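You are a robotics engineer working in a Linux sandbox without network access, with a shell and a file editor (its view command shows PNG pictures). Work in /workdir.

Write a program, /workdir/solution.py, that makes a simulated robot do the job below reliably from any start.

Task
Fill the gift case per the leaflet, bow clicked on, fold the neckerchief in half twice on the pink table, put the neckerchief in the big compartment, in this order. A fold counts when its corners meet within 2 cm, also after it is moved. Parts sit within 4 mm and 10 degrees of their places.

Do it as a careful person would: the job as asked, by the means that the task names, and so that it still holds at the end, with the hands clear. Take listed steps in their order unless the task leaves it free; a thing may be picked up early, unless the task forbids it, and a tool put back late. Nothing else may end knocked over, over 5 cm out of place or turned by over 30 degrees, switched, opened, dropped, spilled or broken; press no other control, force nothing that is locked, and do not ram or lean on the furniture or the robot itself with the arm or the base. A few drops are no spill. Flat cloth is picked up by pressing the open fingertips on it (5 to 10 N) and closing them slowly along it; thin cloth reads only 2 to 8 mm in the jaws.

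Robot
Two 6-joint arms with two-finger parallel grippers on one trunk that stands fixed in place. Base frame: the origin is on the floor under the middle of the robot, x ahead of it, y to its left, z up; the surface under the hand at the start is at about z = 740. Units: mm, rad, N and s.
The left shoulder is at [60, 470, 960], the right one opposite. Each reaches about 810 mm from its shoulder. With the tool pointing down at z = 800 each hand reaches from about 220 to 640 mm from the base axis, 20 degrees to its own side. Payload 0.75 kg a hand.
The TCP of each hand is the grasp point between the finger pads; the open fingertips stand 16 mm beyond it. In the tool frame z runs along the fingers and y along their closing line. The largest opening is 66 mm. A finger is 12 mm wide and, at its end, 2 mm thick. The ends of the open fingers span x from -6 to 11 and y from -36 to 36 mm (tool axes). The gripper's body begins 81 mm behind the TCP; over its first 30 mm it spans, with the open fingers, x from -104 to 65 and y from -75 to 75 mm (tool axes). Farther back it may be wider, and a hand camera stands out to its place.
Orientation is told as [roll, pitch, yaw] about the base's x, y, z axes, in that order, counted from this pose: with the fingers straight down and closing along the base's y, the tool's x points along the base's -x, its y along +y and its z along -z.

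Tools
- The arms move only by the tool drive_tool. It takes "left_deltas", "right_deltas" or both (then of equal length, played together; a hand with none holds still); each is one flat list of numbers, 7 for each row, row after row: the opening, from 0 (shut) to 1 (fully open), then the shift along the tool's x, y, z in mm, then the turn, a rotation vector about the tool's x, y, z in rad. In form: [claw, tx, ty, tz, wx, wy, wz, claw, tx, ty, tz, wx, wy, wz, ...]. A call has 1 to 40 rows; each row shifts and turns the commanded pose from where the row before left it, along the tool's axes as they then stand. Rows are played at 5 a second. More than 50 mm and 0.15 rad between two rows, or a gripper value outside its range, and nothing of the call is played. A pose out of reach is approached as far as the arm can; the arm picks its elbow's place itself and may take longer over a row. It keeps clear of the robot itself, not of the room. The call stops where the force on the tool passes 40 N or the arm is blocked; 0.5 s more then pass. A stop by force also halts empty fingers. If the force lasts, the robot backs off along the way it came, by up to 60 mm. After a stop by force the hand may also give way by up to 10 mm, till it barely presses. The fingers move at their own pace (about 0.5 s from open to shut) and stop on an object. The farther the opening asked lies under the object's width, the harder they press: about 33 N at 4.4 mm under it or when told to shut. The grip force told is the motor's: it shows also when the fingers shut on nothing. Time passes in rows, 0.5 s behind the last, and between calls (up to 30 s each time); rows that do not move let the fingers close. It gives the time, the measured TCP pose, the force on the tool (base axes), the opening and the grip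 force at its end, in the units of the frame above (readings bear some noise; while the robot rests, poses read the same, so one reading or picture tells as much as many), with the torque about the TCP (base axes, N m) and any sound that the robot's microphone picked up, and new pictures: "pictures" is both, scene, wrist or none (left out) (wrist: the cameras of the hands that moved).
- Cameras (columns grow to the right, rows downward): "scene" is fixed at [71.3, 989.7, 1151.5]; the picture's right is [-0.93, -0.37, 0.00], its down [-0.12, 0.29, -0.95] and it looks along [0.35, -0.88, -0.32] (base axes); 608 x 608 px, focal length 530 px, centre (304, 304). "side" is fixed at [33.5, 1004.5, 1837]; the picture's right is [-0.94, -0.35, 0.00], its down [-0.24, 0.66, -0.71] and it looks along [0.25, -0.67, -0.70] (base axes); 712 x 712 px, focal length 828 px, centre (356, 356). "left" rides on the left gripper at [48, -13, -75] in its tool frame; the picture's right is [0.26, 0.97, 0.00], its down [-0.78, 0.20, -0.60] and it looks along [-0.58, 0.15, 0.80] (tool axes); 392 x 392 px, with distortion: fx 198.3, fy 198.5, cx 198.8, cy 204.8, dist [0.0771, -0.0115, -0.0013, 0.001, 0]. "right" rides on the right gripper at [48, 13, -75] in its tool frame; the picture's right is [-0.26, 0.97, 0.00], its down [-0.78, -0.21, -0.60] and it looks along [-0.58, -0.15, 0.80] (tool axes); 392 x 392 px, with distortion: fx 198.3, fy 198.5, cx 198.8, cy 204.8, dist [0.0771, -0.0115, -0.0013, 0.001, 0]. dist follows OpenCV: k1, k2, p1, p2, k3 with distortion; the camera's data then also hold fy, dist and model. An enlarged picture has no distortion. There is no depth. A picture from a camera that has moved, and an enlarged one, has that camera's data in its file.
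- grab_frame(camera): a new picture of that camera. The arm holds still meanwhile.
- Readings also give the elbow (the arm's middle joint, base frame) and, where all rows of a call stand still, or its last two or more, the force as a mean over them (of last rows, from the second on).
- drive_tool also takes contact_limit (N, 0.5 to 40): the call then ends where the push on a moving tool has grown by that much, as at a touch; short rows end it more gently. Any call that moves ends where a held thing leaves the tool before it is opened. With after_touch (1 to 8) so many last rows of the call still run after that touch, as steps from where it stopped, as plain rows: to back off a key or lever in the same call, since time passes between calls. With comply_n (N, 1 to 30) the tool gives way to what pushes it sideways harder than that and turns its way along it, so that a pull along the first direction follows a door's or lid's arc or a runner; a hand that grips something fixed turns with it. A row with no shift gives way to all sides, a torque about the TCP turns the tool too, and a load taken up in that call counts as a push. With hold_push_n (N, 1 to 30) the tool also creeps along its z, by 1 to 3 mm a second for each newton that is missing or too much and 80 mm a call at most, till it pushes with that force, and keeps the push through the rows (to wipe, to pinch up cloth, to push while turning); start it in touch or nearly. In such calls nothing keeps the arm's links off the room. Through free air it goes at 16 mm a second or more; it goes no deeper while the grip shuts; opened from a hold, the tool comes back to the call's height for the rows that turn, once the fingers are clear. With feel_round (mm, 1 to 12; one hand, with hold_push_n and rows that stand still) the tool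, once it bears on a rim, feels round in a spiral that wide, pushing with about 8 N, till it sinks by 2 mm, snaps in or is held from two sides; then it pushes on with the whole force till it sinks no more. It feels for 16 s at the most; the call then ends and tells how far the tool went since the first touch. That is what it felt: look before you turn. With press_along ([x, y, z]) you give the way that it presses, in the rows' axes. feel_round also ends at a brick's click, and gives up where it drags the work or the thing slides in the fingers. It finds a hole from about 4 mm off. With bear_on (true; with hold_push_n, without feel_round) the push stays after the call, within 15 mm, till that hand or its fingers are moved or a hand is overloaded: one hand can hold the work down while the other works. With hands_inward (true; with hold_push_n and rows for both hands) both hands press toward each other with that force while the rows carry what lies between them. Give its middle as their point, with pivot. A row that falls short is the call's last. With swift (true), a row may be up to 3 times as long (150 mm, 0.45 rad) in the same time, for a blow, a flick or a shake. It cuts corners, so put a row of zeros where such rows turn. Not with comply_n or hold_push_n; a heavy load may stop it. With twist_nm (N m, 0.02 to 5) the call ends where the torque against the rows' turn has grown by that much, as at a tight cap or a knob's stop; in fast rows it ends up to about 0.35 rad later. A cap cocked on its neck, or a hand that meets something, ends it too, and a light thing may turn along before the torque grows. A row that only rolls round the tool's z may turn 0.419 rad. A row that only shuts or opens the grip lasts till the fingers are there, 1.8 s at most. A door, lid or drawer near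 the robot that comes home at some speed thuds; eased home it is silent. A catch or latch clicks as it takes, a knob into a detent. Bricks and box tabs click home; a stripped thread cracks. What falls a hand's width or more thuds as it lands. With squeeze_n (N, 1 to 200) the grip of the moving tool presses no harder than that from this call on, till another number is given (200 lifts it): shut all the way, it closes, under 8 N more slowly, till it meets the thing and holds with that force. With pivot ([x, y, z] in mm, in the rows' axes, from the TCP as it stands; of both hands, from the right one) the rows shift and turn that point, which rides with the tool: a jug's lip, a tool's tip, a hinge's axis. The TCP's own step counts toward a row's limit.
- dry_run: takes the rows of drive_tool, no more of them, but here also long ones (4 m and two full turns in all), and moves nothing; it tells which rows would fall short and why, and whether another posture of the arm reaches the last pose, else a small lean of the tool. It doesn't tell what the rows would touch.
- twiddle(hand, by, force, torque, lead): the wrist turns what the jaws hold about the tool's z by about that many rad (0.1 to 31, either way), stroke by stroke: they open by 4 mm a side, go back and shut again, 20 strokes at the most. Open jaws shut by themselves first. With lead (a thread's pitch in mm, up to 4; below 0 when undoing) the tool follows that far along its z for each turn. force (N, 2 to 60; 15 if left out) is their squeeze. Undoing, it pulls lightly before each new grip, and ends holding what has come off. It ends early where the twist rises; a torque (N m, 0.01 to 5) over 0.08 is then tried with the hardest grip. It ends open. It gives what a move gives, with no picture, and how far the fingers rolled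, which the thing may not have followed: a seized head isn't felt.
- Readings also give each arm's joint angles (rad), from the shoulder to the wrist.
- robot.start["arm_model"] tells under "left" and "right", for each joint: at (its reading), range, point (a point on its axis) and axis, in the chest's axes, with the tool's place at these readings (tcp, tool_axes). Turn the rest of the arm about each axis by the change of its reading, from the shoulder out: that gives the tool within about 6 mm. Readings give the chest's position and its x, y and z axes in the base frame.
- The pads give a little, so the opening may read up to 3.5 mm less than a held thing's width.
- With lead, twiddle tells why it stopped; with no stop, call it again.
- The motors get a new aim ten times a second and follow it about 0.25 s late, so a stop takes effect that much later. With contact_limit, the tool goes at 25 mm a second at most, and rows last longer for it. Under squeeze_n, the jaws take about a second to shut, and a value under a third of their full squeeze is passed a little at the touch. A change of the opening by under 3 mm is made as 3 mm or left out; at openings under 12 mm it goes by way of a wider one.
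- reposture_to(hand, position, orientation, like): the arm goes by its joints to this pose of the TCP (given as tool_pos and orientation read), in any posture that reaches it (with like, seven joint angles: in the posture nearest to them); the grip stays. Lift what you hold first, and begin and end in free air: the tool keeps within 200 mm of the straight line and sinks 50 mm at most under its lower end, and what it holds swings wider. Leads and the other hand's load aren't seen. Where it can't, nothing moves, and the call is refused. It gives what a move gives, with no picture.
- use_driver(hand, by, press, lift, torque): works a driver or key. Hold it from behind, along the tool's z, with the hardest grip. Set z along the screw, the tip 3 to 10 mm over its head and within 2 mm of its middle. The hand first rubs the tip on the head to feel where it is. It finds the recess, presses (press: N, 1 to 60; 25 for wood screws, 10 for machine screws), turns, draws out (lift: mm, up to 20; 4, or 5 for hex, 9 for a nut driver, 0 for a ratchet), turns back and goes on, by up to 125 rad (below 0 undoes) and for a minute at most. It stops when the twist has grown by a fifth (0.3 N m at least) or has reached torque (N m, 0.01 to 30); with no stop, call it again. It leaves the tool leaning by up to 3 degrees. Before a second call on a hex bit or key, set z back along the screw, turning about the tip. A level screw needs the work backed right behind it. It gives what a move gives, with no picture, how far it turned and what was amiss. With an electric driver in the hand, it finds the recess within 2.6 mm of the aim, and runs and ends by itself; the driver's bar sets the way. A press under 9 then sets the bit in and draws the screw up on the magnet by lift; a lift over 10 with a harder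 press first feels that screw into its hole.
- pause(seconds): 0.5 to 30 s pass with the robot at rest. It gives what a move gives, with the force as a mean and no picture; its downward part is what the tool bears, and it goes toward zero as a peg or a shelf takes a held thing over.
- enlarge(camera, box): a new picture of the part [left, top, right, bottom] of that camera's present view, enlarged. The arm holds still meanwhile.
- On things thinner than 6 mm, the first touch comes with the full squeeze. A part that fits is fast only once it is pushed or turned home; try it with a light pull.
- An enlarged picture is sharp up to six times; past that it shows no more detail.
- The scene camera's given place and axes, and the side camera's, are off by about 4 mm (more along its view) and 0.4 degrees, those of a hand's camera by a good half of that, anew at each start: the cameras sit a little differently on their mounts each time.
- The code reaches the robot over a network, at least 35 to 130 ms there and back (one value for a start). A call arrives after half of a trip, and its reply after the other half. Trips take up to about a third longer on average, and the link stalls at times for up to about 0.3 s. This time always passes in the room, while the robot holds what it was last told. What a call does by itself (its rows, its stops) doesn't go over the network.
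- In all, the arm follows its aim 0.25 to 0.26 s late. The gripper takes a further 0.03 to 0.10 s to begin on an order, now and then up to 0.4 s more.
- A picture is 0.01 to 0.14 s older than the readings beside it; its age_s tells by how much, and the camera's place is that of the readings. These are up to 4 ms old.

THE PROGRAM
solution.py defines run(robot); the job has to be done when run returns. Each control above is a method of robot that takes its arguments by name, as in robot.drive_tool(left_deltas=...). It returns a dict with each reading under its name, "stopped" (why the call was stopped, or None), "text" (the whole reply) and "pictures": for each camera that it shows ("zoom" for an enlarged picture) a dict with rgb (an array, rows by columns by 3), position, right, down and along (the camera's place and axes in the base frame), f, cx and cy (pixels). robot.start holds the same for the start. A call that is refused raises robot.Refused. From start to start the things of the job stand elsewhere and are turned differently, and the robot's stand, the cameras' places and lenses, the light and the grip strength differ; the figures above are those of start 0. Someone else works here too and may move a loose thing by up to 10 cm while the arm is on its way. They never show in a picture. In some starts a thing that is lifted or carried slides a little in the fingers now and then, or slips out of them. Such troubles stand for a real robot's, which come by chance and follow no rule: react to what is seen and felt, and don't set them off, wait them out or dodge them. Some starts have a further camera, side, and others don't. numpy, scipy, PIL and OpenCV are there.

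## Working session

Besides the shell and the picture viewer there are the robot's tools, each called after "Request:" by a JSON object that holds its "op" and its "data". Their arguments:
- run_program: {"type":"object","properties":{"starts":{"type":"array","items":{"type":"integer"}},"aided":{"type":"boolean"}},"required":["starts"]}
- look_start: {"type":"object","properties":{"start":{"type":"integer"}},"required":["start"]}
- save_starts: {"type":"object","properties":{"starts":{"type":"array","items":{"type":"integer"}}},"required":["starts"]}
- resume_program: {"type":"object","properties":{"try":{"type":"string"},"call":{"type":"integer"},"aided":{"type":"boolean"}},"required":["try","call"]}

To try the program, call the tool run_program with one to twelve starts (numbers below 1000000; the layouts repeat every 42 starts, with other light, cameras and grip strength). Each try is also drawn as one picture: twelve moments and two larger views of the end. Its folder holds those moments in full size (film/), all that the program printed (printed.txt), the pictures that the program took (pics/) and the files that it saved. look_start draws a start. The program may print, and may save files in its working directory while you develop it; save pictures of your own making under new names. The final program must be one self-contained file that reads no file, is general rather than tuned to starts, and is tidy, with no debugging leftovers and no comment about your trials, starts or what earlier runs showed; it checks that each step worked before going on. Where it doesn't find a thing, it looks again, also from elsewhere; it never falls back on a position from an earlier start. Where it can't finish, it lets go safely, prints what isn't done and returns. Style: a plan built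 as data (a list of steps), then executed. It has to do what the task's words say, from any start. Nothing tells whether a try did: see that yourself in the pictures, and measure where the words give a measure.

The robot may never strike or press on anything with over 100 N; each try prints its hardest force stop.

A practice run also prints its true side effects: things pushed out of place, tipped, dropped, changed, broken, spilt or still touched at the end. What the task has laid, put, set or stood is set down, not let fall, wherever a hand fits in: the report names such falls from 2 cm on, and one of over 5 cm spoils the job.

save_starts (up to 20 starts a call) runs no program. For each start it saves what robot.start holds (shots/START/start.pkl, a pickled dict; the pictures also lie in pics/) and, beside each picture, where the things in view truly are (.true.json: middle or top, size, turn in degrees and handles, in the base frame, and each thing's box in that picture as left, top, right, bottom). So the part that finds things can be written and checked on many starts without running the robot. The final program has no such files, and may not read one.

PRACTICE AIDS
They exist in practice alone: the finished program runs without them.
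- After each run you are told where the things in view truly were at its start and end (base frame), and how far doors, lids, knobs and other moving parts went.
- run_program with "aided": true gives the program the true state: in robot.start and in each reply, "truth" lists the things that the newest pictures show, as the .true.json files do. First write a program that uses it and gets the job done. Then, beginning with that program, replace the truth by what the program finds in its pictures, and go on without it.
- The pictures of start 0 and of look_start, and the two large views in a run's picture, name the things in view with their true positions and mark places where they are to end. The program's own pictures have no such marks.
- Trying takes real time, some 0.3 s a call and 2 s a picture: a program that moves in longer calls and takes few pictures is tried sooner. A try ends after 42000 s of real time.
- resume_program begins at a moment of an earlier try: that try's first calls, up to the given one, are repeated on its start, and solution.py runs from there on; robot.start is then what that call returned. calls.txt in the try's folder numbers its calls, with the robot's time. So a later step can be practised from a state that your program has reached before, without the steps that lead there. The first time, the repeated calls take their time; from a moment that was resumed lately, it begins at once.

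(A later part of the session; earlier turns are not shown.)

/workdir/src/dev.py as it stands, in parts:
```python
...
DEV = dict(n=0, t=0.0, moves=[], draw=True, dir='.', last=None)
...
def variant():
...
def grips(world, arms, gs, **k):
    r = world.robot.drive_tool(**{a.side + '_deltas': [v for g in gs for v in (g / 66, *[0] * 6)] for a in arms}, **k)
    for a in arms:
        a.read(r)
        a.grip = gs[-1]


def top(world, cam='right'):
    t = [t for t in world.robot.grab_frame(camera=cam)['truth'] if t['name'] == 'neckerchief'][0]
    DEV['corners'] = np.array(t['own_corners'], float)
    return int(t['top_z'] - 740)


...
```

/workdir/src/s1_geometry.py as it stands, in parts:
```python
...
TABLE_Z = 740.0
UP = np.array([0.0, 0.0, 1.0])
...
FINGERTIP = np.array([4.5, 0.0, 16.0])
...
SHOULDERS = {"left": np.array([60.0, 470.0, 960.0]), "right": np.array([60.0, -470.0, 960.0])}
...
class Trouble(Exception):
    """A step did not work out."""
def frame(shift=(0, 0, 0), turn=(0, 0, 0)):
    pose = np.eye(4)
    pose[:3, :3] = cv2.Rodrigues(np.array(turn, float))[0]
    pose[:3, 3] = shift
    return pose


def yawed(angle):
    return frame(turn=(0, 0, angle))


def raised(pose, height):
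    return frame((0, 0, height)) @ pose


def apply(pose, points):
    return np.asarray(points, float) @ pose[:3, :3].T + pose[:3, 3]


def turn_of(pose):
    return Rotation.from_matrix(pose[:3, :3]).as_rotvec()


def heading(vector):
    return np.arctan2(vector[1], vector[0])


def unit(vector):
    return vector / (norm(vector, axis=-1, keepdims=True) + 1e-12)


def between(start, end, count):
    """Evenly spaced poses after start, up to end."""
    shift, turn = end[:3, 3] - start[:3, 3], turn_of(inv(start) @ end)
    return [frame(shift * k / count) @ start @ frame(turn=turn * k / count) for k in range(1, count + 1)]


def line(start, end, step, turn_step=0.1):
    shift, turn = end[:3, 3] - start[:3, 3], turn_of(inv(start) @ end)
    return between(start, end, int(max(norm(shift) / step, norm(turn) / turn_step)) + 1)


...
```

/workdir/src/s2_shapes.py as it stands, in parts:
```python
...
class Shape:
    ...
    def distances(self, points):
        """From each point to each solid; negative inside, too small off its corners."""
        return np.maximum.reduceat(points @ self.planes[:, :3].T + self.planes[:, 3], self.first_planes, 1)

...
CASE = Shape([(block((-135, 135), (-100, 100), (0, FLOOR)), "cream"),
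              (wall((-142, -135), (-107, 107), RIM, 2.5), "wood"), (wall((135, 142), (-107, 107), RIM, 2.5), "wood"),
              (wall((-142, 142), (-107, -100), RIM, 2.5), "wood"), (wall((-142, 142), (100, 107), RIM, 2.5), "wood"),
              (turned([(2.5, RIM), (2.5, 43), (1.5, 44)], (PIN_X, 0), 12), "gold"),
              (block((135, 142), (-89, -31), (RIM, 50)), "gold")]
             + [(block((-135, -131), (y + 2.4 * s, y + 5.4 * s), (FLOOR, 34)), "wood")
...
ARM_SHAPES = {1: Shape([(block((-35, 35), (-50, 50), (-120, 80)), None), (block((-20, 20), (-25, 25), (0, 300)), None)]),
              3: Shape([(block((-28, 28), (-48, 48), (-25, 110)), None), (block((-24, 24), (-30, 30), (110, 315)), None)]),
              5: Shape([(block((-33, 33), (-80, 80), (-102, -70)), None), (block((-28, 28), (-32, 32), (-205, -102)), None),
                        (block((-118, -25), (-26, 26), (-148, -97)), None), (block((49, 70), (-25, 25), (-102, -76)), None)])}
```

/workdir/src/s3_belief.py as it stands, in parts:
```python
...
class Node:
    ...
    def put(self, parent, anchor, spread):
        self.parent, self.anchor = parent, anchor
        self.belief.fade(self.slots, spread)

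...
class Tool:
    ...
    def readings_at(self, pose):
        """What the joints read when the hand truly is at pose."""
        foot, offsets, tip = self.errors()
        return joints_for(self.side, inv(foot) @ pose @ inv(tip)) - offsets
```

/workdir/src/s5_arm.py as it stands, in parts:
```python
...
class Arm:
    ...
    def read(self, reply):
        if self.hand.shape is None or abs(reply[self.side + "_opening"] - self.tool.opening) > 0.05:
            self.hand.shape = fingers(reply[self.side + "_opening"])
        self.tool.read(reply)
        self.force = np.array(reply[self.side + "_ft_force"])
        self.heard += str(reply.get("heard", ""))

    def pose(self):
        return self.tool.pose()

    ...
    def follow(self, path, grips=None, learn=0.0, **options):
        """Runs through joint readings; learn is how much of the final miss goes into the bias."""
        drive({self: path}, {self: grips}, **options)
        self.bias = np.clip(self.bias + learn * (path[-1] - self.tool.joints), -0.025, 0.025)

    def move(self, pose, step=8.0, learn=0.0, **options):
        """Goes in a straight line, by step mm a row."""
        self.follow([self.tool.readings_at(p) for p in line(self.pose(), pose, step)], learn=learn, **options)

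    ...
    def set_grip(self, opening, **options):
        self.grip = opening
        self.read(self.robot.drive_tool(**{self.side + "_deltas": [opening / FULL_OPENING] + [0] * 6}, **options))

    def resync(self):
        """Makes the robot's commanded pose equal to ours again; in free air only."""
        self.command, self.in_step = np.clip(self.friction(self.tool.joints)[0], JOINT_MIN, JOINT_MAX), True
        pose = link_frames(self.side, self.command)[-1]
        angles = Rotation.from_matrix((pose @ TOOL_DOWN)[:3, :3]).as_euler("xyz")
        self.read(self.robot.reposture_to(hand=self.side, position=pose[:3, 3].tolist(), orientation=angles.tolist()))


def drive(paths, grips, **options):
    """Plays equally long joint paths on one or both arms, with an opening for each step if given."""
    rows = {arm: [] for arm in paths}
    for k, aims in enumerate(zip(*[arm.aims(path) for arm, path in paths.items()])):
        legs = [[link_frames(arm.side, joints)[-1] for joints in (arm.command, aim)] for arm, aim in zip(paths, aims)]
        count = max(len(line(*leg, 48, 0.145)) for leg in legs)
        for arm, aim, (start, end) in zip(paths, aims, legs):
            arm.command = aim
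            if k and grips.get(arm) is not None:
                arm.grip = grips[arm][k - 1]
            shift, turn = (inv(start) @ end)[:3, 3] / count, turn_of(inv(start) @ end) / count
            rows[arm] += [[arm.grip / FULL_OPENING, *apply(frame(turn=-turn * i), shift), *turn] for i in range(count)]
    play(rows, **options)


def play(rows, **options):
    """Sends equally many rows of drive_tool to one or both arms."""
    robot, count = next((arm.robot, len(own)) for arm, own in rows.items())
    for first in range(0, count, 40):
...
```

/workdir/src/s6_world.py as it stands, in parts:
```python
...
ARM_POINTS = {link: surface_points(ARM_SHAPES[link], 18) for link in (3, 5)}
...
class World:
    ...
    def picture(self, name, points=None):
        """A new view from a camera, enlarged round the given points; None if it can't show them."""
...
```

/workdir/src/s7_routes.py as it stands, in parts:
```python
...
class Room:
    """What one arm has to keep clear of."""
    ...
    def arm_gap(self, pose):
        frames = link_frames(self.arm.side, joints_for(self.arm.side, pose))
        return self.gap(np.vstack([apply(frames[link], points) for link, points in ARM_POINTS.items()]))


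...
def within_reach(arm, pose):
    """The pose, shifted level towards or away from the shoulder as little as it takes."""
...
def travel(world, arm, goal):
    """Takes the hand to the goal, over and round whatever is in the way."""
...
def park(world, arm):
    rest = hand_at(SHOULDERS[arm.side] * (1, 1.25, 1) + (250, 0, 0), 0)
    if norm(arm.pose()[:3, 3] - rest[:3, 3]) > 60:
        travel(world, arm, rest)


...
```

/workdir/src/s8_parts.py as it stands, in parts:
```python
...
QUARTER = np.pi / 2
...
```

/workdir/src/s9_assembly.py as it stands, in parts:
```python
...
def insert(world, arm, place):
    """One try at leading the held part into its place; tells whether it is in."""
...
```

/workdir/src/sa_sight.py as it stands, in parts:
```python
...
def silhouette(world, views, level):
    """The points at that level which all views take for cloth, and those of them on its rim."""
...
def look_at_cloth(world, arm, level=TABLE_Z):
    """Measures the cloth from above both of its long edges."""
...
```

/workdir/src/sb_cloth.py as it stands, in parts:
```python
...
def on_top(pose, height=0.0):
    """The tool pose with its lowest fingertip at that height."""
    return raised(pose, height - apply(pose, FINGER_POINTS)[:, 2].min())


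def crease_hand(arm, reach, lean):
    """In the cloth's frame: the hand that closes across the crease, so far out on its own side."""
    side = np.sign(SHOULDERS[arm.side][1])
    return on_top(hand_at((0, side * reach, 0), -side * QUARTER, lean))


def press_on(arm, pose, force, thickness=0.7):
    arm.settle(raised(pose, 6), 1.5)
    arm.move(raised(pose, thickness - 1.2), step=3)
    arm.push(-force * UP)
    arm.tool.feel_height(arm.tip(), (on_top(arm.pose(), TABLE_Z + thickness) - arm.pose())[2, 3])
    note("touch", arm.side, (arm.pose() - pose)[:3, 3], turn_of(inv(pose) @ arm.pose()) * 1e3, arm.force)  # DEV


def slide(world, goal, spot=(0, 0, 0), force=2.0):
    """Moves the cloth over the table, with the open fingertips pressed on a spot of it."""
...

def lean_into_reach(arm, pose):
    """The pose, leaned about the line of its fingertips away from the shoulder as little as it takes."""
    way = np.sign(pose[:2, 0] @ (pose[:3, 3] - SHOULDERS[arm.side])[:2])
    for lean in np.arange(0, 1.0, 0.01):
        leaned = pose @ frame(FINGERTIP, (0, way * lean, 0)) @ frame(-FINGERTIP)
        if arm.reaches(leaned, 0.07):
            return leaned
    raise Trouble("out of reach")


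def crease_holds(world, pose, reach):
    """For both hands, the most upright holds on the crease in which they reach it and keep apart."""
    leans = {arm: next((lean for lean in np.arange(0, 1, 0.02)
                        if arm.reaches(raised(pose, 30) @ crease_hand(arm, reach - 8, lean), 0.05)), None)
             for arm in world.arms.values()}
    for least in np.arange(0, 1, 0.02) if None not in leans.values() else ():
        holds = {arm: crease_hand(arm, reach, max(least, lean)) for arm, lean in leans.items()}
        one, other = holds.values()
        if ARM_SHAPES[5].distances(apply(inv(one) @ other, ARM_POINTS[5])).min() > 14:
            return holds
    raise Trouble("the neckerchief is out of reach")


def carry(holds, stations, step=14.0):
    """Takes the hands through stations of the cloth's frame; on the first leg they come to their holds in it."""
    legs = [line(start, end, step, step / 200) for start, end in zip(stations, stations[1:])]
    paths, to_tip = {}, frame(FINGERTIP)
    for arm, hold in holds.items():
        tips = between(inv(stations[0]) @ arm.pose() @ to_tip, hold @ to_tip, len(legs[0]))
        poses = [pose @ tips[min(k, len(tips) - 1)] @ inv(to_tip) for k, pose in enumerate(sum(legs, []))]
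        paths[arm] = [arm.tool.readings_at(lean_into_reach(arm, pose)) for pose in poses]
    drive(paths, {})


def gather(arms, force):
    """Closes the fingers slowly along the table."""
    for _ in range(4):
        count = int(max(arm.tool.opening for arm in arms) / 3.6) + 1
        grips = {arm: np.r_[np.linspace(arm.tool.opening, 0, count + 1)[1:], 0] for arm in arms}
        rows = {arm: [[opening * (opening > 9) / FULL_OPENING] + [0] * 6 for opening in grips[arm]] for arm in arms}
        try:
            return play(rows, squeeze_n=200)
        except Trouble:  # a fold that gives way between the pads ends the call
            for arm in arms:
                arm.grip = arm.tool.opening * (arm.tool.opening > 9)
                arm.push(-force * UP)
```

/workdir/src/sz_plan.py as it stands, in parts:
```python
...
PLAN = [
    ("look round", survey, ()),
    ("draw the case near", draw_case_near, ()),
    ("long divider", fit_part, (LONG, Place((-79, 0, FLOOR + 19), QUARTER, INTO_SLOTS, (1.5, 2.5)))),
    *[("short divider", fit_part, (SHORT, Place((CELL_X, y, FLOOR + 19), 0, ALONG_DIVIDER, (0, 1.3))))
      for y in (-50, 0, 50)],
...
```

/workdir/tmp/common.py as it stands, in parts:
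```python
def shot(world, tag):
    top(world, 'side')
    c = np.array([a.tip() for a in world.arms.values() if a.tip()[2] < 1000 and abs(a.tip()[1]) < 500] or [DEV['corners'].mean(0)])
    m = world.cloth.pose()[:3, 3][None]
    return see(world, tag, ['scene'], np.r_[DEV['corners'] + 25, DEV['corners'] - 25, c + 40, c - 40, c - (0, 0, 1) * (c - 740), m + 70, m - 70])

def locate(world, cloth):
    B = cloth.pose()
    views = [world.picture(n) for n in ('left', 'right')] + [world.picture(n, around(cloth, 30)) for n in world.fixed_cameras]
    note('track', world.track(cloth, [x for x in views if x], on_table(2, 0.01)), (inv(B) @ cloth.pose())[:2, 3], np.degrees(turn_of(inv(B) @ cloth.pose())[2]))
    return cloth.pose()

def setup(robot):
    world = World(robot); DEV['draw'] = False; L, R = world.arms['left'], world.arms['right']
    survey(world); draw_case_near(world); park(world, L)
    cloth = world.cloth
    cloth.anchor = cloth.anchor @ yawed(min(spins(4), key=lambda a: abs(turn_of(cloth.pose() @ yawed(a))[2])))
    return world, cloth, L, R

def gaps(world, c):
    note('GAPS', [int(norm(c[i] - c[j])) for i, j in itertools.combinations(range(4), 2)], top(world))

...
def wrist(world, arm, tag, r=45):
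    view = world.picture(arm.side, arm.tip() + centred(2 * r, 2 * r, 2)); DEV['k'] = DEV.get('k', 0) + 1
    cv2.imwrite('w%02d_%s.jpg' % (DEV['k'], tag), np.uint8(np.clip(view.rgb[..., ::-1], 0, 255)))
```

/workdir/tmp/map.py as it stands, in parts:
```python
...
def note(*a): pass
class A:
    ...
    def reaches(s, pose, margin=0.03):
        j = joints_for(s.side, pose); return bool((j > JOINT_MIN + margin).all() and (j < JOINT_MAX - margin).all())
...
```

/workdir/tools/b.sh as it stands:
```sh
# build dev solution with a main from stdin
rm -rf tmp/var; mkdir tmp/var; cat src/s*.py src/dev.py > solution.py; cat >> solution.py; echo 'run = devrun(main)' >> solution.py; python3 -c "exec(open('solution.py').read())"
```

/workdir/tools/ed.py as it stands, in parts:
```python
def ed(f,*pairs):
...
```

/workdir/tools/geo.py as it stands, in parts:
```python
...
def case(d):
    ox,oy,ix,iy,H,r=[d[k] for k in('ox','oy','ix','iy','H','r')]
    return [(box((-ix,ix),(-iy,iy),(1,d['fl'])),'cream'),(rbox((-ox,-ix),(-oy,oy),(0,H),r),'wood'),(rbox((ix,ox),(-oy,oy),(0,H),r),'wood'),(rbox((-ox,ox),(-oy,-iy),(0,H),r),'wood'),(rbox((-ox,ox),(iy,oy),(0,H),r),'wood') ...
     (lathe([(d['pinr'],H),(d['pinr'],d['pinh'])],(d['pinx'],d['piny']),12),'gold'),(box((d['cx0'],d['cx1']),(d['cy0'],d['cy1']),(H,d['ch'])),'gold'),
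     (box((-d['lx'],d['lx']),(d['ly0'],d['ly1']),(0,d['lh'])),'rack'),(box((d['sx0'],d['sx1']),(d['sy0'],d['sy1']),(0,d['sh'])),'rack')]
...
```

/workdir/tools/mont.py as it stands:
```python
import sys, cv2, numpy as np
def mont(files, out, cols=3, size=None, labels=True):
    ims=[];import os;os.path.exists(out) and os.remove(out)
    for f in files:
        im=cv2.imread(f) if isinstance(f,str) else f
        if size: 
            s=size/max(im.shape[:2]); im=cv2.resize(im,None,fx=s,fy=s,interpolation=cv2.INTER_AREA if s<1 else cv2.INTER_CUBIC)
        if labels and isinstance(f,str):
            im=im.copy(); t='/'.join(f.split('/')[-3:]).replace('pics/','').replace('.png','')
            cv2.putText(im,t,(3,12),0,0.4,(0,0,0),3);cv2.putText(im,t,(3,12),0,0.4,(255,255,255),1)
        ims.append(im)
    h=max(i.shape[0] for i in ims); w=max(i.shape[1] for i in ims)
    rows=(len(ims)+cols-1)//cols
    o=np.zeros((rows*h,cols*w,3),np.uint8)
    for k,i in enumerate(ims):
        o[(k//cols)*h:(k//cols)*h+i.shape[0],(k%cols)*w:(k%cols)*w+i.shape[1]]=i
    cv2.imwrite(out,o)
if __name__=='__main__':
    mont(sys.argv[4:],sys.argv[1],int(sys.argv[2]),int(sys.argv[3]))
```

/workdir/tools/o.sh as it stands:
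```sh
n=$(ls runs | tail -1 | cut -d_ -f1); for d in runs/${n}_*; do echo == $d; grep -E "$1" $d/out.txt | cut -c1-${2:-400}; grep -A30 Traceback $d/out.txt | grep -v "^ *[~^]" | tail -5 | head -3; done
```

```bash
cd /workdir && cat tools/ed.py && grep -A9 "^def lean_into_reach" tmp/sa_old.py && python3 - <<'E'
import sys; sys.path.insert(0, 'tools')
s = open('src/sb_cloth.py').read()
a = s.index('def lean_into_reach'); b = s.index('def gather')
s = s[:a] + '''def lean_into_reach(arm, pose):
    """The pose, leaned about its fingertips away from the shoulder as little as it takes."""
    tip = apply(pose, FINGERTIP)
    axis = unit(np.cross(tip - SHOULDERS[arm.side], UP))
    for lean in np.arange(0, 0.9, 0.01):
        leaned = frame(tip, axis * lean) @ frame(-tip) @ pose
        if arm.reaches(leaned, 0.07):
            return leaned
    raise Trouble("out of reach")


def corner_holds(spots):
    """For the hands' spots (frames on the table), the most upright holds in which they reach them and keep apart."""
    leans = {arm: next((lean for lean in np.arange(0, 0.9, 0.02)
                        if arm.reaches(raised(spot, 40) @ crease_hand(arm, 0, lean), 0.1)), None)
             for arm, spot in spots.items()}
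    for least in np.arange(0, 1, 0.02) if None not in leans.values() else ():
        holds = {arm: crease_hand(arm, 0, max(least - 0.15 * (arm.side == "left"), lean)) for arm, lean in leans.items()}
        one, other = (spots[arm] @ hold for arm, hold in holds.items())
        if ARM_SHAPES[5].distances(apply(inv(one) @ other, ARM_POINTS[5])).min() > 18:
            return holds
    raise Trouble("the neckerchief is out of reach")


def carry(goals, step=10.0, learn=0.0):
    """Takes the hands to their goals together, the fingertips in straight lines."""
    count, paths = max(len(line(arm.pose(), goal, step)) for arm, goal in goals.items()), {}
    for arm, goal in goals.items():
        tips = between(arm.pose() @ frame(FINGERTIP), goal @ frame(FINGERTIP), count)
        paths[arm] = [arm.tool.readings_at(lean_into_reach(arm, tip @ frame(-FINGERTIP))) for tip in tips]
    drive(paths, {}, learn)


''' + s[b:]
open('src/sb_cloth.py', 'w').write(s)
from ed import ed
ed('s5', '''        drive({self: path}, {self: grips}, **options)
        self.bias = np.clip(self.bias + learn * (path[-1] - self.tool.joints), -0.025, 0.025)
''', '''        drive({self: path}, {self: grips}, learn, **options)
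''', '''        """Runs through joint readings; learn is how much of the final miss goes into the bias."""
''', '', '''def drive(paths, grips, **options):
    """Plays equally long joint paths on one or both arms, with an opening for each step if given."""
''', '''def drive(paths, grips, learn=0.0, **options):
    """Plays equally long paths of joint readings on one or both arms, with an opening for each step if given.

    learn is how much of the final miss goes into the arms' bias.
    """
''', '''    play(rows, **options)


''', '''    play(rows, **options)
    for arm, path in paths.items():
        arm.bias = np.clip(arm.bias + learn * (path[-1] - arm.tool.joints), -0.025, 0.025)


''')
E
cat >> src/sa_sight.py <<'E'


def far_corner(world, arm, spot):
    """The corner that lies flat ahead of a hand at the spot, as a frame on the table that is turned like that."""
    spot, side = raised(spot, TABLE_Z - spot[2, 3]), np.sign(SHOULDERS[arm.side][1])
    area = apply(inv(spot), silhouette(world, [world.picture(arm.side)], TABLE_Z - 1)[0])[:, :2] * (1, side)
    area = area[(area[:, 0] > 22) & (area[:, 1] > -90)]
    if len(area) < 100:
        raise Trouble("the far corner of the neckerchief is not to be seen")
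    area = area[norm(area - area[area.sum(1).argmax()], axis=1) < 35]
    return spot @ frame((*(np.percentile(area, 98, axis=0) + 1) * (1, side), 0))
E
cat > tmp/fold.py <<'E'
def true(world):
    top(world, 'side'); return apply(DEV['M'], DEV['corners'])

def filled(world, arm):
    K = world.case.pose(); r = Room(world, arm, world.things)
    r.solids += [(CASE, inv(K))] + [(a[0].shape, inv(K @ a[1].local)) for _, _, a in PLAN if len(a) == 2 and isinstance(a[0], Kind)]
    return int(r.arm_gap(arm.pose()))

def rel(world, F, holds, tag, r=80):
    c = apply(inv(F), true(world)); out = []
    for a in holds:
        d = c - apply(inv(F), a.tip()); out += [d[norm(d, axis=1) < r].round().astype(int).tolist()]
    note('REL', tag, *out, 'tips', *[(a.tip() - (0, 0, 740)).astype(int).tolist() + [filled(world, a)] for a in holds])

def straddle(world, spots, holds, op, th, tag, f=12):
    todo = list(holds); A = list(spots.values())[0]
    for k in range(4):
        for a in todo:
            P = on_top(spots[a] @ frame((14 * k, 0, 0), (0, -0.8 * th / op, 0)) @ holds[a], 740)
            a.grip = op; a.move(raised(P, 28), step=15); a.resync(); press_on(a, P, f, 0.2)
        gather(todo, f); o = [a.tool.opening for a in todo]; t = top(world)
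        carry({a: raised(a.pose(), 15) for a in todo}, 5)
        for a in todo: wrist(world, a, tag + a.side[0])
        note('TEST', tag, [a.side for a in todo], o, [a.tool.opening for a in todo], t); rel(world, A, holds, tag + 'held')
        todo = [a for a in todo if a.tool.opening < 0.5]
        if not todo: break
    if todo: raise Trouble('no hold')

def fold(world, tag, inset, op, mode):
    cloth = world.cloth; L, R = world.arms['left'], world.arms['right']; S = {L: 1, R: -1}; n = int(tag)
    def plan():
        hx, hy = cloth.shape.high[:2]
        spots = {a: cloth.pose() @ frame((-hx - 7 + op / 2, S[a] * (hy - inset), 0)) for a in S}
        return spots, corner_holds(spots)
    spots, holds = plan()
    for a in (R, L):
        a.grip = op; travel(world, a, lean_into_reach(a, raised(spots[a] @ holds[a], 70)))
    if tag == '1':
        B = locate(world, cloth); top(world, 'side'); c = DEV['corners']; spots, holds = plan()
        DEV['M'] = B @ inv(frame((*c.mean(0)[:2], 740), (0, 0, heading(c[2] - c[1] + c[3] - c[0]))))
    B = cloth.pose(); note('FLAT', 2 * cloth.shape.high[:2], apply(inv(B), true(world)).round().astype(int).tolist(), np.degrees(heading(B[:, 0])))
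    straddle(world, spots, holds, op, n, tag)
    go = lambda x, y, z, **k: carry({a: spots[a] @ frame((x, y, z)) @ holds[a] for a in S}, **k)
    aside = np.clip(apply(inv(spots[L]), world.case.pose()[:3, 3] + (20, -166, 0))[1], -40, 40)
    go(0, 0, 60); go(0, aside, 120); go(0, aside, 210); shot(world, tag + 'up'); rel(world, B, holds, tag + 'up', 290)
    go(10, aside, 155); go(85, aside, 75); shot(world, tag + 'over')
    for k, (x, z) in enumerate([(-40, 32), (-6 if mode != 'push' else -22, 12)]):
        rel(world, B, holds, tag + 'over', 130)
        for a in S:
            here = frame(a.tip() - B[:3, 3]) @ B; C = far_corner(world, a, here); note('SEEN', a.side, apply(inv(here), C[:3, 3]))
            spots[a] = C @ frame((0, -S[a] * (inset - 3), 0))
        go(x, 0, z, step=6, learn=0.7)
    if mode == 'push':
        go(x, 0, 5 + n); rel(world, B, holds, tag + 'land'); grips(world, holds, [16, 16]); go(x + 25, 0, 7 + n, step=5)
    elif mode == 'air':
        go(x, 0, 5 + n); rel(world, B, holds, tag + 'land'); grips(world, holds, [16, 16]); go(x + 8, 0, 7 + n, step=5)
    else:
        go(x + 3, 0, -2, step=3); rel(world, B, holds, tag + 'land')
        for a in S: a.grip = 14
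        go(x + 10, 0, -2, step=4)
    rel(world, B, holds, tag + 'open'); carry({a: a.pose() @ frame((0, 0, -45)) for a in S}, 6)
    for a in S: wrist(world, a, tag + 'free' + a.side[0], 70)
    carry({a: a.pose() @ frame((0, 0, -60)) for a in S}, 15)
    gaps(world, shot(world, tag + 'free')); F = spots[R] @ frame((0, 3 - inset, 0)); note('END', mode, apply(inv(F), true(world)).round().astype(int).tolist())
    cloth.put(None, F @ frame((-80, cloth.shape.high[1], 0), (0, 0, QUARTER * (tag == '1'))), np.zeros(6))
    park(world, L); look_at_cloth(world, R)

def stow(world):
    cloth = world.cloth; L, R = world.arms['left'], world.arms['right']; hx, hy = cloth.shape.high[:2]; K = world.case.pose()
    G = K @ frame((32, -107 - 50 - hx, 0), (0, 0, -QUARTER))
    for k in range(2):
        slide(world, G @ yawed(0.1 * turn_of(inv(cloth.pose()) @ G)[2]), force=1); look_at_cloth(world, R)
    gaps(world, shot(world, '3flat')); hx = cloth.shape.high[0]
    A = cloth.pose() @ frame((-hx - 7 + 22, 0, 0)); holds = {R: crease_hand(R, 0, 0)}
    R.grip = 44; travel(world, R, raised(A @ holds[R], 60)); straddle(world, {R: A}, holds, 44, 3, '3', 6)
    at = lambda y, h: K @ frame((32, y, h), (0, 0, -QUARTER))
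    def go(*st):
        for p in st: carry({R: p @ holds[R]}, 8)
    go(at(-135, 62), at(-75, 58), at(-20, 45)); gaps(world, shot(world, '3over'))
    go(at(62, 18)); R.set_grip(16); go(at(72, 30), at(40, 120)); gaps(world, shot(world, '3free'))
    note('INCASE', apply(inv(K), true(world)).round().astype(int).tolist())

def stage(world, look, yaw=0.25):
    cloth = world.cloth
    for k in range(3):
        corner = frame((265, world.case.pose()[1, 3] - 213, 740), (0, 0, yaw)); goal = corner @ frame(cloth.shape.high * (1, -1, 0))
        miss = inv(corner) @ cloth.pose() @ frame(cloth.shape.high * (-1, 1, 0)); note('STAGE', miss[:2, 3], np.degrees(turn_of(miss)[2]))
        if norm(miss[:2, 3]) < 10 and abs(turn_of(miss)[2]) < 0.08: return
        slide(world, goal @ yawed(0.12 * turn_of(inv(cloth.pose()) @ goal)[2])); look()
E
cat > tmp/main16.py <<'E'
def main(robot):
    v = variant(); world, cloth, L, R = setup(robot); mode = ['push', 'pin', 'air', 'pin'][v]
    def look():
        R.move(within_reach(R, raised(R.pose(), 150)), step=25); locate(world, cloth)
    stage(world, look)
    fold(world, '1', 21, 40, mode)
    slide(world, frame((430, -270, 740)), (120, -15, 0)); look_at_cloth(world, R)
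    stage(world, lambda: look_at_cloth(world, R))
    fold(world, '2', 21, 40, mode)
    stow(world)
E
cat tmp/common.py tmp/fold.py tmp/main16.py | sh tools/b.sh
```

```text
def ed(f,*pairs):
    import glob
    f=glob.glob(f'src/{f}*')[0];s=open(f).read()
    for a,b in zip(pairs[::2],pairs[1::2]):
        if isinstance(a,tuple):
            assert s.count(a[0])==1,(s.count(a[0]),a[0]);i=s.index(a[0]);j=s.index(a[1],i+1) if a[1] else len(s);s=s[:i]+b+s[j:]
        else:
            assert s.count(a)==1,(s.count(a),a);s=s.replace(a,b)
    open(f,'w').write(s)
def lean_into_reach(arm, pose):
    """The pose, leaned about its fingertips away from the shoulder as little as it takes."""
    tip = apply(pose, FINGERTIP)
    axis = unit(np.cross(tip - SHOULDERS[arm.side], UP))
    for lean in np.arange(0, 1.3, 0.02):
        if arm.reaches(frame(tip, axis * lean) @ frame(-tip) @ pose, 0.07):
            return frame(tip, axis * lean) @ frame(-tip) @ pose
    raise Trouble("out of reach")
```

Request:
{"op": "run_program", "data": {"starts": [1,3,7,15], "aided": true}}

```text
start 1: the program ran to its end; ended at 134 s after 65 calls; force stops 0; side effects: none; picture: runs/043_start1/film.png
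truly, at the start (base frame, mm): long divider middle [415.0, 202.0, 765.0], turned 0.0 degrees; short divider middle [285.0, 333.0, 765.0], turned -90.0 degrees; short divider middle [285.0, 297.0, 765.0], turned -90.0 degrees; short divider middle [285.0, 261.0, 765.0], turned -90.0 degrees; greeting card middle [285.0, 369.0, 767.0], turned 0.0 degrees; soap box middle [642.0, 387.0, 779.0], turned -51.0 degrees; rose water bottle middle [327.0, 462.0, 785.0], turned -22.0 degrees; amber oil bottle middle [364.0, 338.0, 785.0], turned 147.0 degrees; incense box middle [543.0, 365.0, 779.0], turned -153.0 degrees; red bow middle [650.0, 154.0, 752.0], turned 178.0 degrees; neckerchief middle [415.0, -256.0, 740.0], its own corners [[257.0, -75.0, 740.0], [234.0, -414.0, 740.0], [573.0, -437.0, 740.0], [596.0, -98.0, 740.0]], 100% lying open; pink table top [580.0, -70.0, 740.0], turned -90.0 degrees; big compartment top [447.0, 45.0, 746.0], turned -90.0 degrees; gift case middle [415.0, 45.0, 765.0], turned -90.0 degrees
truly, at the end (base frame, mm): long divider middle [415.0, 202.0, 765.0], turned 0.0 degrees; short divider middle [285.0, 333.0, 765.0], turned -90.0 degrees; short divider middle [285.0, 297.0, 765.0], turned -90.0 degrees; short divider middle [285.0, 261.0, 765.0], turned -90.0 degrees; greeting card middle [285.0, 369.0, 767.0], turned 0.0 degrees; soap box middle [642.0, 387.0, 779.0], turned -51.0 degrees; rose water bottle middle [327.0, 462.0, 785.0], turned -22.0 degrees; amber oil bottle middle [364.0, 338.0, 785.0], turned 147.0 degrees; incense box middle [543.0, 365.0, 779.0], turned -153.0 degrees; red bow middle [650.0, 154.0, 752.0], turned 178.0 degrees; neckerchief middle [467.0, -264.0, 740.0], its own corners [[256.0, -150.0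, 740.0], [354.0, -475.0, 740.0], [679.0, -377.0, 740.0], [581.0, -52.0, 740.0]], 100% lying open; pink table top [580.0, -70.0, 740.0], turned -90.0 degrees; big compartment top [428.0, 66.0, 746.0], turned -90.0 degrees; gift case middle [396.0, 66.0, 765.0], turned -90.0 degrees

start 3: the program ran to its end; ended at 190 s after 98 calls; force stops 0; side effects: wg scarf is still touched; picture: runs/043_start3/film.png
truly, at the start (base frame, mm): long divider middle [468.0, 384.0, 759.0], turned -105.0 degrees; short divider middle [285.0, 333.0, 765.0], turned -90.0 degrees; short divider middle [285.0, 297.0, 765.0], turned -90.0 degrees; short divider middle [285.0, 261.0, 765.0], turned -90.0 degrees; greeting card middle [285.0, 369.0, 767.0], turned 0.0 degrees; soap box middle [658.0, 245.0, 779.0], turned 167.0 degrees; rose water bottle middle [659.0, 353.0, 785.0], turned -116.0 degrees; amber oil bottle middle [554.0, 239.0, 785.0], turned -101.0 degrees; incense box middle [275.0, 497.0, 779.0], turned 113.0 degrees; red bow middle [359.0, 325.0, 752.0], turned -66.0 degrees; neckerchief middle [482.0, -276.0, 740.0], its own corners [[321.0, -97.0, 740.0], [303.0, -437.0, 740.0], [643.0, -455.0, 740.0], [661.0, -115.0, 740.0]], 100% lying open; pink table top [580.0, -70.0, 740.0], turned -90.0 degrees; big compartment top [447.0, 45.0, 746.0], turned -90.0 degrees; gift case middle [415.0, 45.0, 765.0], turned -90.0 degrees
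truly, at the end (base frame, mm): long divider middle [468.0, 384.0, 759.0], turned -105.0 degrees; short divider middle [285.0, 333.0, 765.0], turned -90.0 degrees; short divider middle [285.0, 297.0, 765.0], turned -90.0 degrees; short divider middle [285.0, 261.0, 765.0], turned -90.0 degrees; greeting card middle [285.0, 369.0, 767.0], turned 0.0 degrees; soap box middle [658.0, 245.0, 779.0], turned 167.0 degrees; rose water bottle middle [659.0, 353.0, 785.0], turned -116.0 degrees; amber oil bottle middle [554.0, 239.0, 785.0], turned -101.0 degrees; incense box middle [275.0, 497.0, 779.0], turned 113.0 degrees; red bow middle [359.0, 325.0, 752.0], turned -66.0 degrees; neckerchief middle [461.0, -276.0, 741.0], its own corners [[290.0, -144.0, 744.0], [356.0, -461.0, 769.0], [661.0, -407.0, 740.0], [589.0, -75.0, 740.0]], 97% lying open; pink table top [580.0, -70.0, 740.0], turned -90.0 degrees; big compartment top [428.0, 65.0, 746.0], turned -90.0 degrees; gift case middle [397.0, 65.0, 765.0], turned -90.0 degrees

start 7: the program ran to its end; ended at 296 s after 172 calls; force stops 0; side effects: wg scarf is still touched; picture: runs/043_start7/film.png
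truly, at the start (base frame, mm): long divider middle [415.0, 202.0, 765.0], turned 0.0 degrees; short divider middle [285.0, 333.0, 765.0], turned -90.0 degrees; short divider middle [285.0, 297.0, 765.0], turned -90.0 degrees; short divider middle [285.0, 261.0, 765.0], turned -90.0 degrees; greeting card middle [285.0, 369.0, 767.0], turned 0.0 degrees; soap box middle [471.0, 279.0, 779.0], turned 174.0 degrees; rose water bottle middle [379.0, 380.0, 785.0], turned -135.0 degrees; amber oil bottle middle [669.0, 220.0, 785.0], turned -114.0 degrees; incense box middle [470.0, 474.0, 779.0], turned -65.0 degrees; red bow middle [510.0, 358.0, 752.0], turned -21.0 degrees; neckerchief middle [431.0, -298.0, 740.0], its own corners [[276.0, -114.0, 740.0], [247.0, -453.0, 740.0], [586.0, -482.0, 740.0], [615.0, -143.0, 740.0]], 100% lying open; pink table top [580.0, -70.0, 740.0], turned -90.0 degrees; big compartment top [447.0, 45.0, 746.0], turned -90.0 degrees; gift case middle [415.0, 45.0, 765.0], turned -90.0 degrees
truly, at the end (base frame, mm): long divider middle [415.0, 202.0, 765.0], turned 0.0 degrees; short divider middle [285.0, 333.0, 765.0], turned -90.0 degrees; short divider middle [285.0, 297.0, 765.0], turned -90.0 degrees; short divider middle [285.0, 261.0, 765.0], turned -90.0 degrees; greeting card middle [285.0, 369.0, 767.0], turned 0.0 degrees; soap box middle [471.0, 279.0, 779.0], turned 174.0 degrees; rose water bottle middle [379.0, 380.0, 785.0], turned -135.0 degrees; amber oil bottle middle [669.0, 220.0, 785.0], turned -114.0 degrees; incense box middle [470.0, 474.0, 779.0], turned -65.0 degrees; red bow middle [510.0, 358.0, 752.0], turned -21.0 degrees; neckerchief middle [347.0, -160.0, 751.0], its own corners [[428.0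, -190.0, 748.0], [443.0, -165.0, 774.0], [399.0, -229.0, 781.0], [437.0, -217.0, 740.0]], 24% lying open; pink table top [580.0, -70.0, 740.0], turned -90.0 degrees; big compartment top [427.0, 64.0, 746.0], turned -90.0 degrees; gift case middle [396.0, 64.0, 765.0], turned -90.0 degrees; gift case leaflet middle [771.0, -46.0, 873.0], turned -81.0 degrees

start 15: the program ran to its end; ended at 192 s after 106 calls; force stops 0; side effects: wg scarf is still touched; picture: runs/043_start15/film.png
truly, at the start (base frame, mm): long divider middle [415.0, 202.0, 765.0], turned 0.0 degrees; short divider middle [285.0, 333.0, 765.0], turned -90.0 degrees; short divider middle [285.0, 297.0, 765.0], turned -90.0 degrees; short divider middle [285.0, 261.0, 765.0], turned -90.0 degrees; greeting card middle [285.0, 369.0, 767.0], turned 0.0 degrees; soap box middle [363.0, 285.0, 779.0], turned -167.0 degrees; rose water bottle middle [553.0, 192.0, 785.0], turned -76.0 degrees; amber oil bottle middle [384.0, 429.0, 785.0], turned -11.0 degrees; incense box middle [482.0, 398.0, 779.0], turned 25.0 degrees; red bow middle [695.0, 371.0, 752.0], turned -23.0 degrees; neckerchief middle [421.0, -315.0, 740.0], its own corners [[247.0, -149.0, 740.0], [255.0, -489.0, 740.0], [595.0, -481.0, 740.0], [587.0, -141.0, 740.0]], 100% lying open; pink table top [580.0, -70.0, 740.0], turned -90.0 degrees; big compartment top [447.0, 45.0, 746.0], turned -90.0 degrees; gift case middle [415.0, 45.0, 765.0], turned -90.0 degrees
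truly, at the end (base frame, mm): long divider middle [415.0, 202.0, 765.0], turned 0.0 degrees; short divider middle [285.0, 333.0, 765.0], turned -90.0 degrees; short divider middle [285.0, 297.0, 765.0], turned -90.0 degrees; short divider middle [285.0, 261.0, 765.0], turned -90.0 degrees; greeting card middle [285.0, 369.0, 767.0], turned 0.0 degrees; soap box middle [363.0, 285.0, 779.0], turned -167.0 degrees; rose water bottle middle [553.0, 192.0, 785.0], turned -76.0 degrees; amber oil bottle middle [384.0, 429.0, 785.0], turned -11.0 degrees; incense box middle [482.0, 398.0, 779.0], turned 25.0 degrees; red bow middle [695.0, 371.0, 752.0], turned -23.0 degrees; neckerchief middle [366.0, -246.0, 748.0], its own corners [[340.0, -81.0, 777.0], [456.0, -393.0, 781.0], [495.0, -378.0, 740.0], [372.0, -61.0, 740.0]], 48% lying open; pink table top [580.0, -70.0, 740.0], turned -90.0 degrees; gift case middle [395.0, 66.0, 765.0], turned -90.0 degrees
```

```bash
cd /workdir && sh tools/o.sh 'STOP|REL|TEST|GAPS|END|FLAT|SEEN|STAGE|INCASE' 220
```

```text
== runs/043_start1
99 STAGE [11.5 71.6] -18.35
115 STAGE [-8.3 -3. ] 2.25
127 FLAT [340. 340.] [[-170, 170, 0], [-170, -170, 0], [170, -170, 0], [170, 170, 0]] 16.46
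134 STOP ["left hand out of reach, approached as fa: row 4 (row 4: the arm would meet the robot's body; short by 3.0 mm and 0.0 rad)"]
  File "solution.py", line 845, in play
    raise Trouble("the arm was stopped")
<run_path>.Trouble: the arm was stopped
== runs/043_start15
97 STAGE [-12.1  -0.2] -12.91
113 STAGE [-2.2 -4. ] 1.02
126 FLAT [340. 340.] [[-170, 170, 0], [-170, -170, 0], [170, -170, 0], [170, 170, 0]] 15.36
144 STOP ['stopped in row 6 (right hand): the held thing left the tool; the commanded pose is now the measured one']
156 TEST 1 ['left', 'right'] [0.0, 1.6] [0.0, 1.6] 7
156 REL 1held [[-4, 12, -27]] [[-2, -15, 5]] tips [287, -166, 31, 27] [366, -454, 20, 30]
173 TEST 1 ['left'] [1.9] [1.6] 26
173 REL 1held [[-1, 10, 4]] [[-2, -15, 5]] tips [296, -162, 17, 25] [366, -454, 20, 30]
181 REL 1up [[-2, 9, 5], [125, 44, -211]] [[-1, -15, 5], [156, 4, -212]] tips [274, -137, 210, 30] [354, -425, 211, 30]
186 REL 1over [[-1, 7, 6], [37, 44, -77]] [[-1, -15, 5], [68, 3, -78]] tips [357, -116, 77, 30] [436, -403, 77, 30]
186 SEEN left [ 40.4  44.9 -77.1]
186 SEEN right [ 67.2   1.3 -77.9]
191 REL 1over [[-1, 10, 2], [35, 21, -35]] [[-1, -15, 6], [40, -11, -35]] tips [350, -90, 34, 7] [460, -377, 35, 30]
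191 SEEN left [ 38.9  22.6 -34.6]
    here = frame(a.tip() - B[:3, 3]) @ B; C = far_corner(world, a, here); note('SEEN', a.side, apply(inv(here), C[:3, 3]))
  File "solution.py", line 1593, in far_corner
    raise Trouble("the far corner of the neckerchief is not to be seen")
<run_path>.Trouble: the far corner of the neckerchief is not to be seen
== runs/043_start3
103 STAGE [64.2 35. ] -17.47
120 STAGE [24.  22.8] -9.00
134 STAGE [ 8.  10.3] -3.87
161 FLAT [340. 340.] [[-169, 170, 0], [-170, -170, 0], [170, -170, 0], [169, 170, 0]] 13.58
190 STOP ['stopped in row 5 (left hand): the held thing left the tool; the commanded pose is now the measured one']
  File "solution.py", line 845, in play
    raise Trouble("the arm was stopped")
<run_path>.Trouble: the arm was stopped
== runs/043_start7
96 STAGE [18.7 30. ] -19.35
111 STAGE [-2.2 -5.2] 1.12
123 FLAT [340. 340.] [[-170, 170, 0], [-170, -170, 0], [170, -170, 0], [170, 170, 0]] 15.45
144 TEST 1 ['left', 'right'] [1.4, 1.8] [1.4, 1.6] 15
144 REL 1held [[-6, 18, -2]] [[0, -16, 7]] tips [288, -172, 17, 26] [364, -459, 15, 30]
151 REL 1up [[-5, 18, 6], [161, 20, -210]] [[0, -17, 6], [158, -21, -207]] tips [273, -142, 210, 30] [352, -429, 207, 30]
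157 REL 1over [[-2, 16, 7], [71, 23, -79]] [[0, -16, 7], [74, -21, -73]] tips [357, -121, 79, 30] [433, -407, 73, 30]
157 SEEN left [ 72.4  26.8 -79.4]
157 SEEN right [ 74.6 -20.7 -73.3]
161 REL 1over [[-1, 18, 5], [47, 18, -36]] [[0, -16, 7], [47, -19, -30]] tips [385, -107, 35, 25] [465, -399, 29, 30]
161 SEEN left [ 48.   21.5 -35.9]
161 SEEN right [ 47.8 -15.6 -29.6]
166 REL 1land [[-2, 17, 3], [37, 20, -4]] [[0, -16, 7], [45, -17, -2]] tips [428, -92, 4, 21] [510, -384, 1, 30]
168 REL 1open [[-9, 17, 2], [30, 20, -4]] [[5, -13, 3], [37, -15, -2]] tips [434, -92, 4, 20] [517, -383, 1, 30]
172 GAPS [333, 338, 33, 33, 335, 338] 14
172 END pin [[0, 338, 7], [10, 5, 5], [44, 2, 0], [33, 340, 0]]
216 STAGE [-23.8 -69.1] -6.88
239 STAGE [ 1.4 -4.8] 0.41
250 FLAT [331.1 166.9] [[166, -54, 7], [-167, -50, 5], [-171, -85, 0], [168, -84, 0]] 14.73
266 STOP ['stopped in row 6 (right hand): the held thing left the tool; the commanded pose is now the measured one']
278 TEST 2 ['left', 'right'] [1.9, 1.9] [1.9, 1.8] 31
278 REL 2held [] [[-31, 15, 19], [-2, -20, -3]] tips [285, -176, 29, 17] [318, -291, 22, 14]
285 REL 2up [[131, -91, -219], [-23, -103, 16], [-5, -144, -16], [133, -118, -227]] [[134, 33, -207], [-21, 21, 28], [-3, -20, -4], [136, 6, -215]] tips [279, -139, 227, 24] [308, -260, 214, 19]
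292 REL 2over [[43, -87, -84], [-7, -106, -2]] [[48, 34, -73], [-3, 15, 9], [-2, -19, -2], [49, 6, -81]] tips [363, -120, 91, 20] [390, -239, 81, 15]
292 SEEN left [ 41.5  34.8 -91.9]
292 SEEN right [ 49.9   5.6 -81.1]
296 REL 2over [[39, -99, -40], [60, -79, -14], [1, -129, -7]] [[37, 12, -30], [58, 32, -4], [-1, -19, 3], [38, -17, -38]] tips [365, -108, 48, 11] [395, -214, 37, 10]
296 SEEN left [ 36.9  41.3 -48.2]
    here = frame(a.tip() - B[:3, 3]) @ B; C = far_corner(world, a, here); note('SEEN', a.side, apply(inv(here), C[:3, 3]))
  File "solution.py", line 1593, in far_corner
    raise Trouble("the far corner of the neckerchief is not to be seen")
<run_path>.Trouble: the far corner of the neckerchief is not to be seen
```

```bash
cd /workdir && grep -E "settle|touch|OUTLINE" runs/043_start7/out.txt | tail -22; grep -A22 Traceback runs/043_start3/out.txt | grep -v "^ *[~^]" | grep -v File | head -8; python3 tools/mont.py tmp/m.png 5 320 $(ls runs/043_start7/[cw][0-9]*.jpg | sort -t/ -k3.2)
```

```text
83 settle 0 [-0.2  0.1 -0.8] [2.4 0.5 0.2]
101 settle 0 [-0.2  0.2  0.2] [-0.9 -1.6  2.6]
104 touch right [0.1 0.  1.3] [0.7 2.3 3.4] [-0.7 -1.2  6.6]
128 settle 0 [-0.1  1.1  0.4] [ 1.   1.3 -1.7]
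131 touch left [ 1.7 -1.8  1. ] [-0.5 -1.1  1. ] [-2.4  6.2 15.9]
134 settle 0 [ 0.4 -0.2  0.4] [ 1.   6.  -4.2]
138 touch right [ 0.4 -0.4  1.1] [3.4 1.6 0.1] [-0.6 -0.6 18.5]
185 OUTLINE [ 425.6 -249.3] 107.48 [332.8 165.9] [171.8 342.5] 0.96
192 settle 0 [-0.2  0.1  1.3] [ 4.1 -3.5 -1.5]
196 touch right [0.6 1.  1.6] [-0.4  0.2 -2.4] [-1.3 -1.3  6.8]
216 OUTLINE [ 434.2 -284.7] 7.44 [331.4 166.5] [340.7 171.3] 0.97
224 settle 1 [ 0.  -1.2 -0.2] [-1.2 -1.6 -0. ]
227 touch right [2.2 0.4 1.5] [-2.7 -8.3  2. ] [-1.  -0.5  6.2]
239 OUTLINE [ 448.8 -193.7] 14.73 [331.1 166.9] [341.6 172. ] 0.97
253 settle 0 [-0.3 -0.2  0.2] [-6.  -2.1  2.9]
257 touch left [ 0.5 -1.3  0.8] [  2.8  -6.4 -15.4] [-0.4 -1.6 10.8]
260 settle 0 [-0.   0.7 -0.3] [-3.   3.  -8.7]
264 touch right [-0.5 -0.3  0.8] [ 5.  -4.1 15.2] [ 0.6 -0.4 10.9]
Traceback (most recent call last):
```

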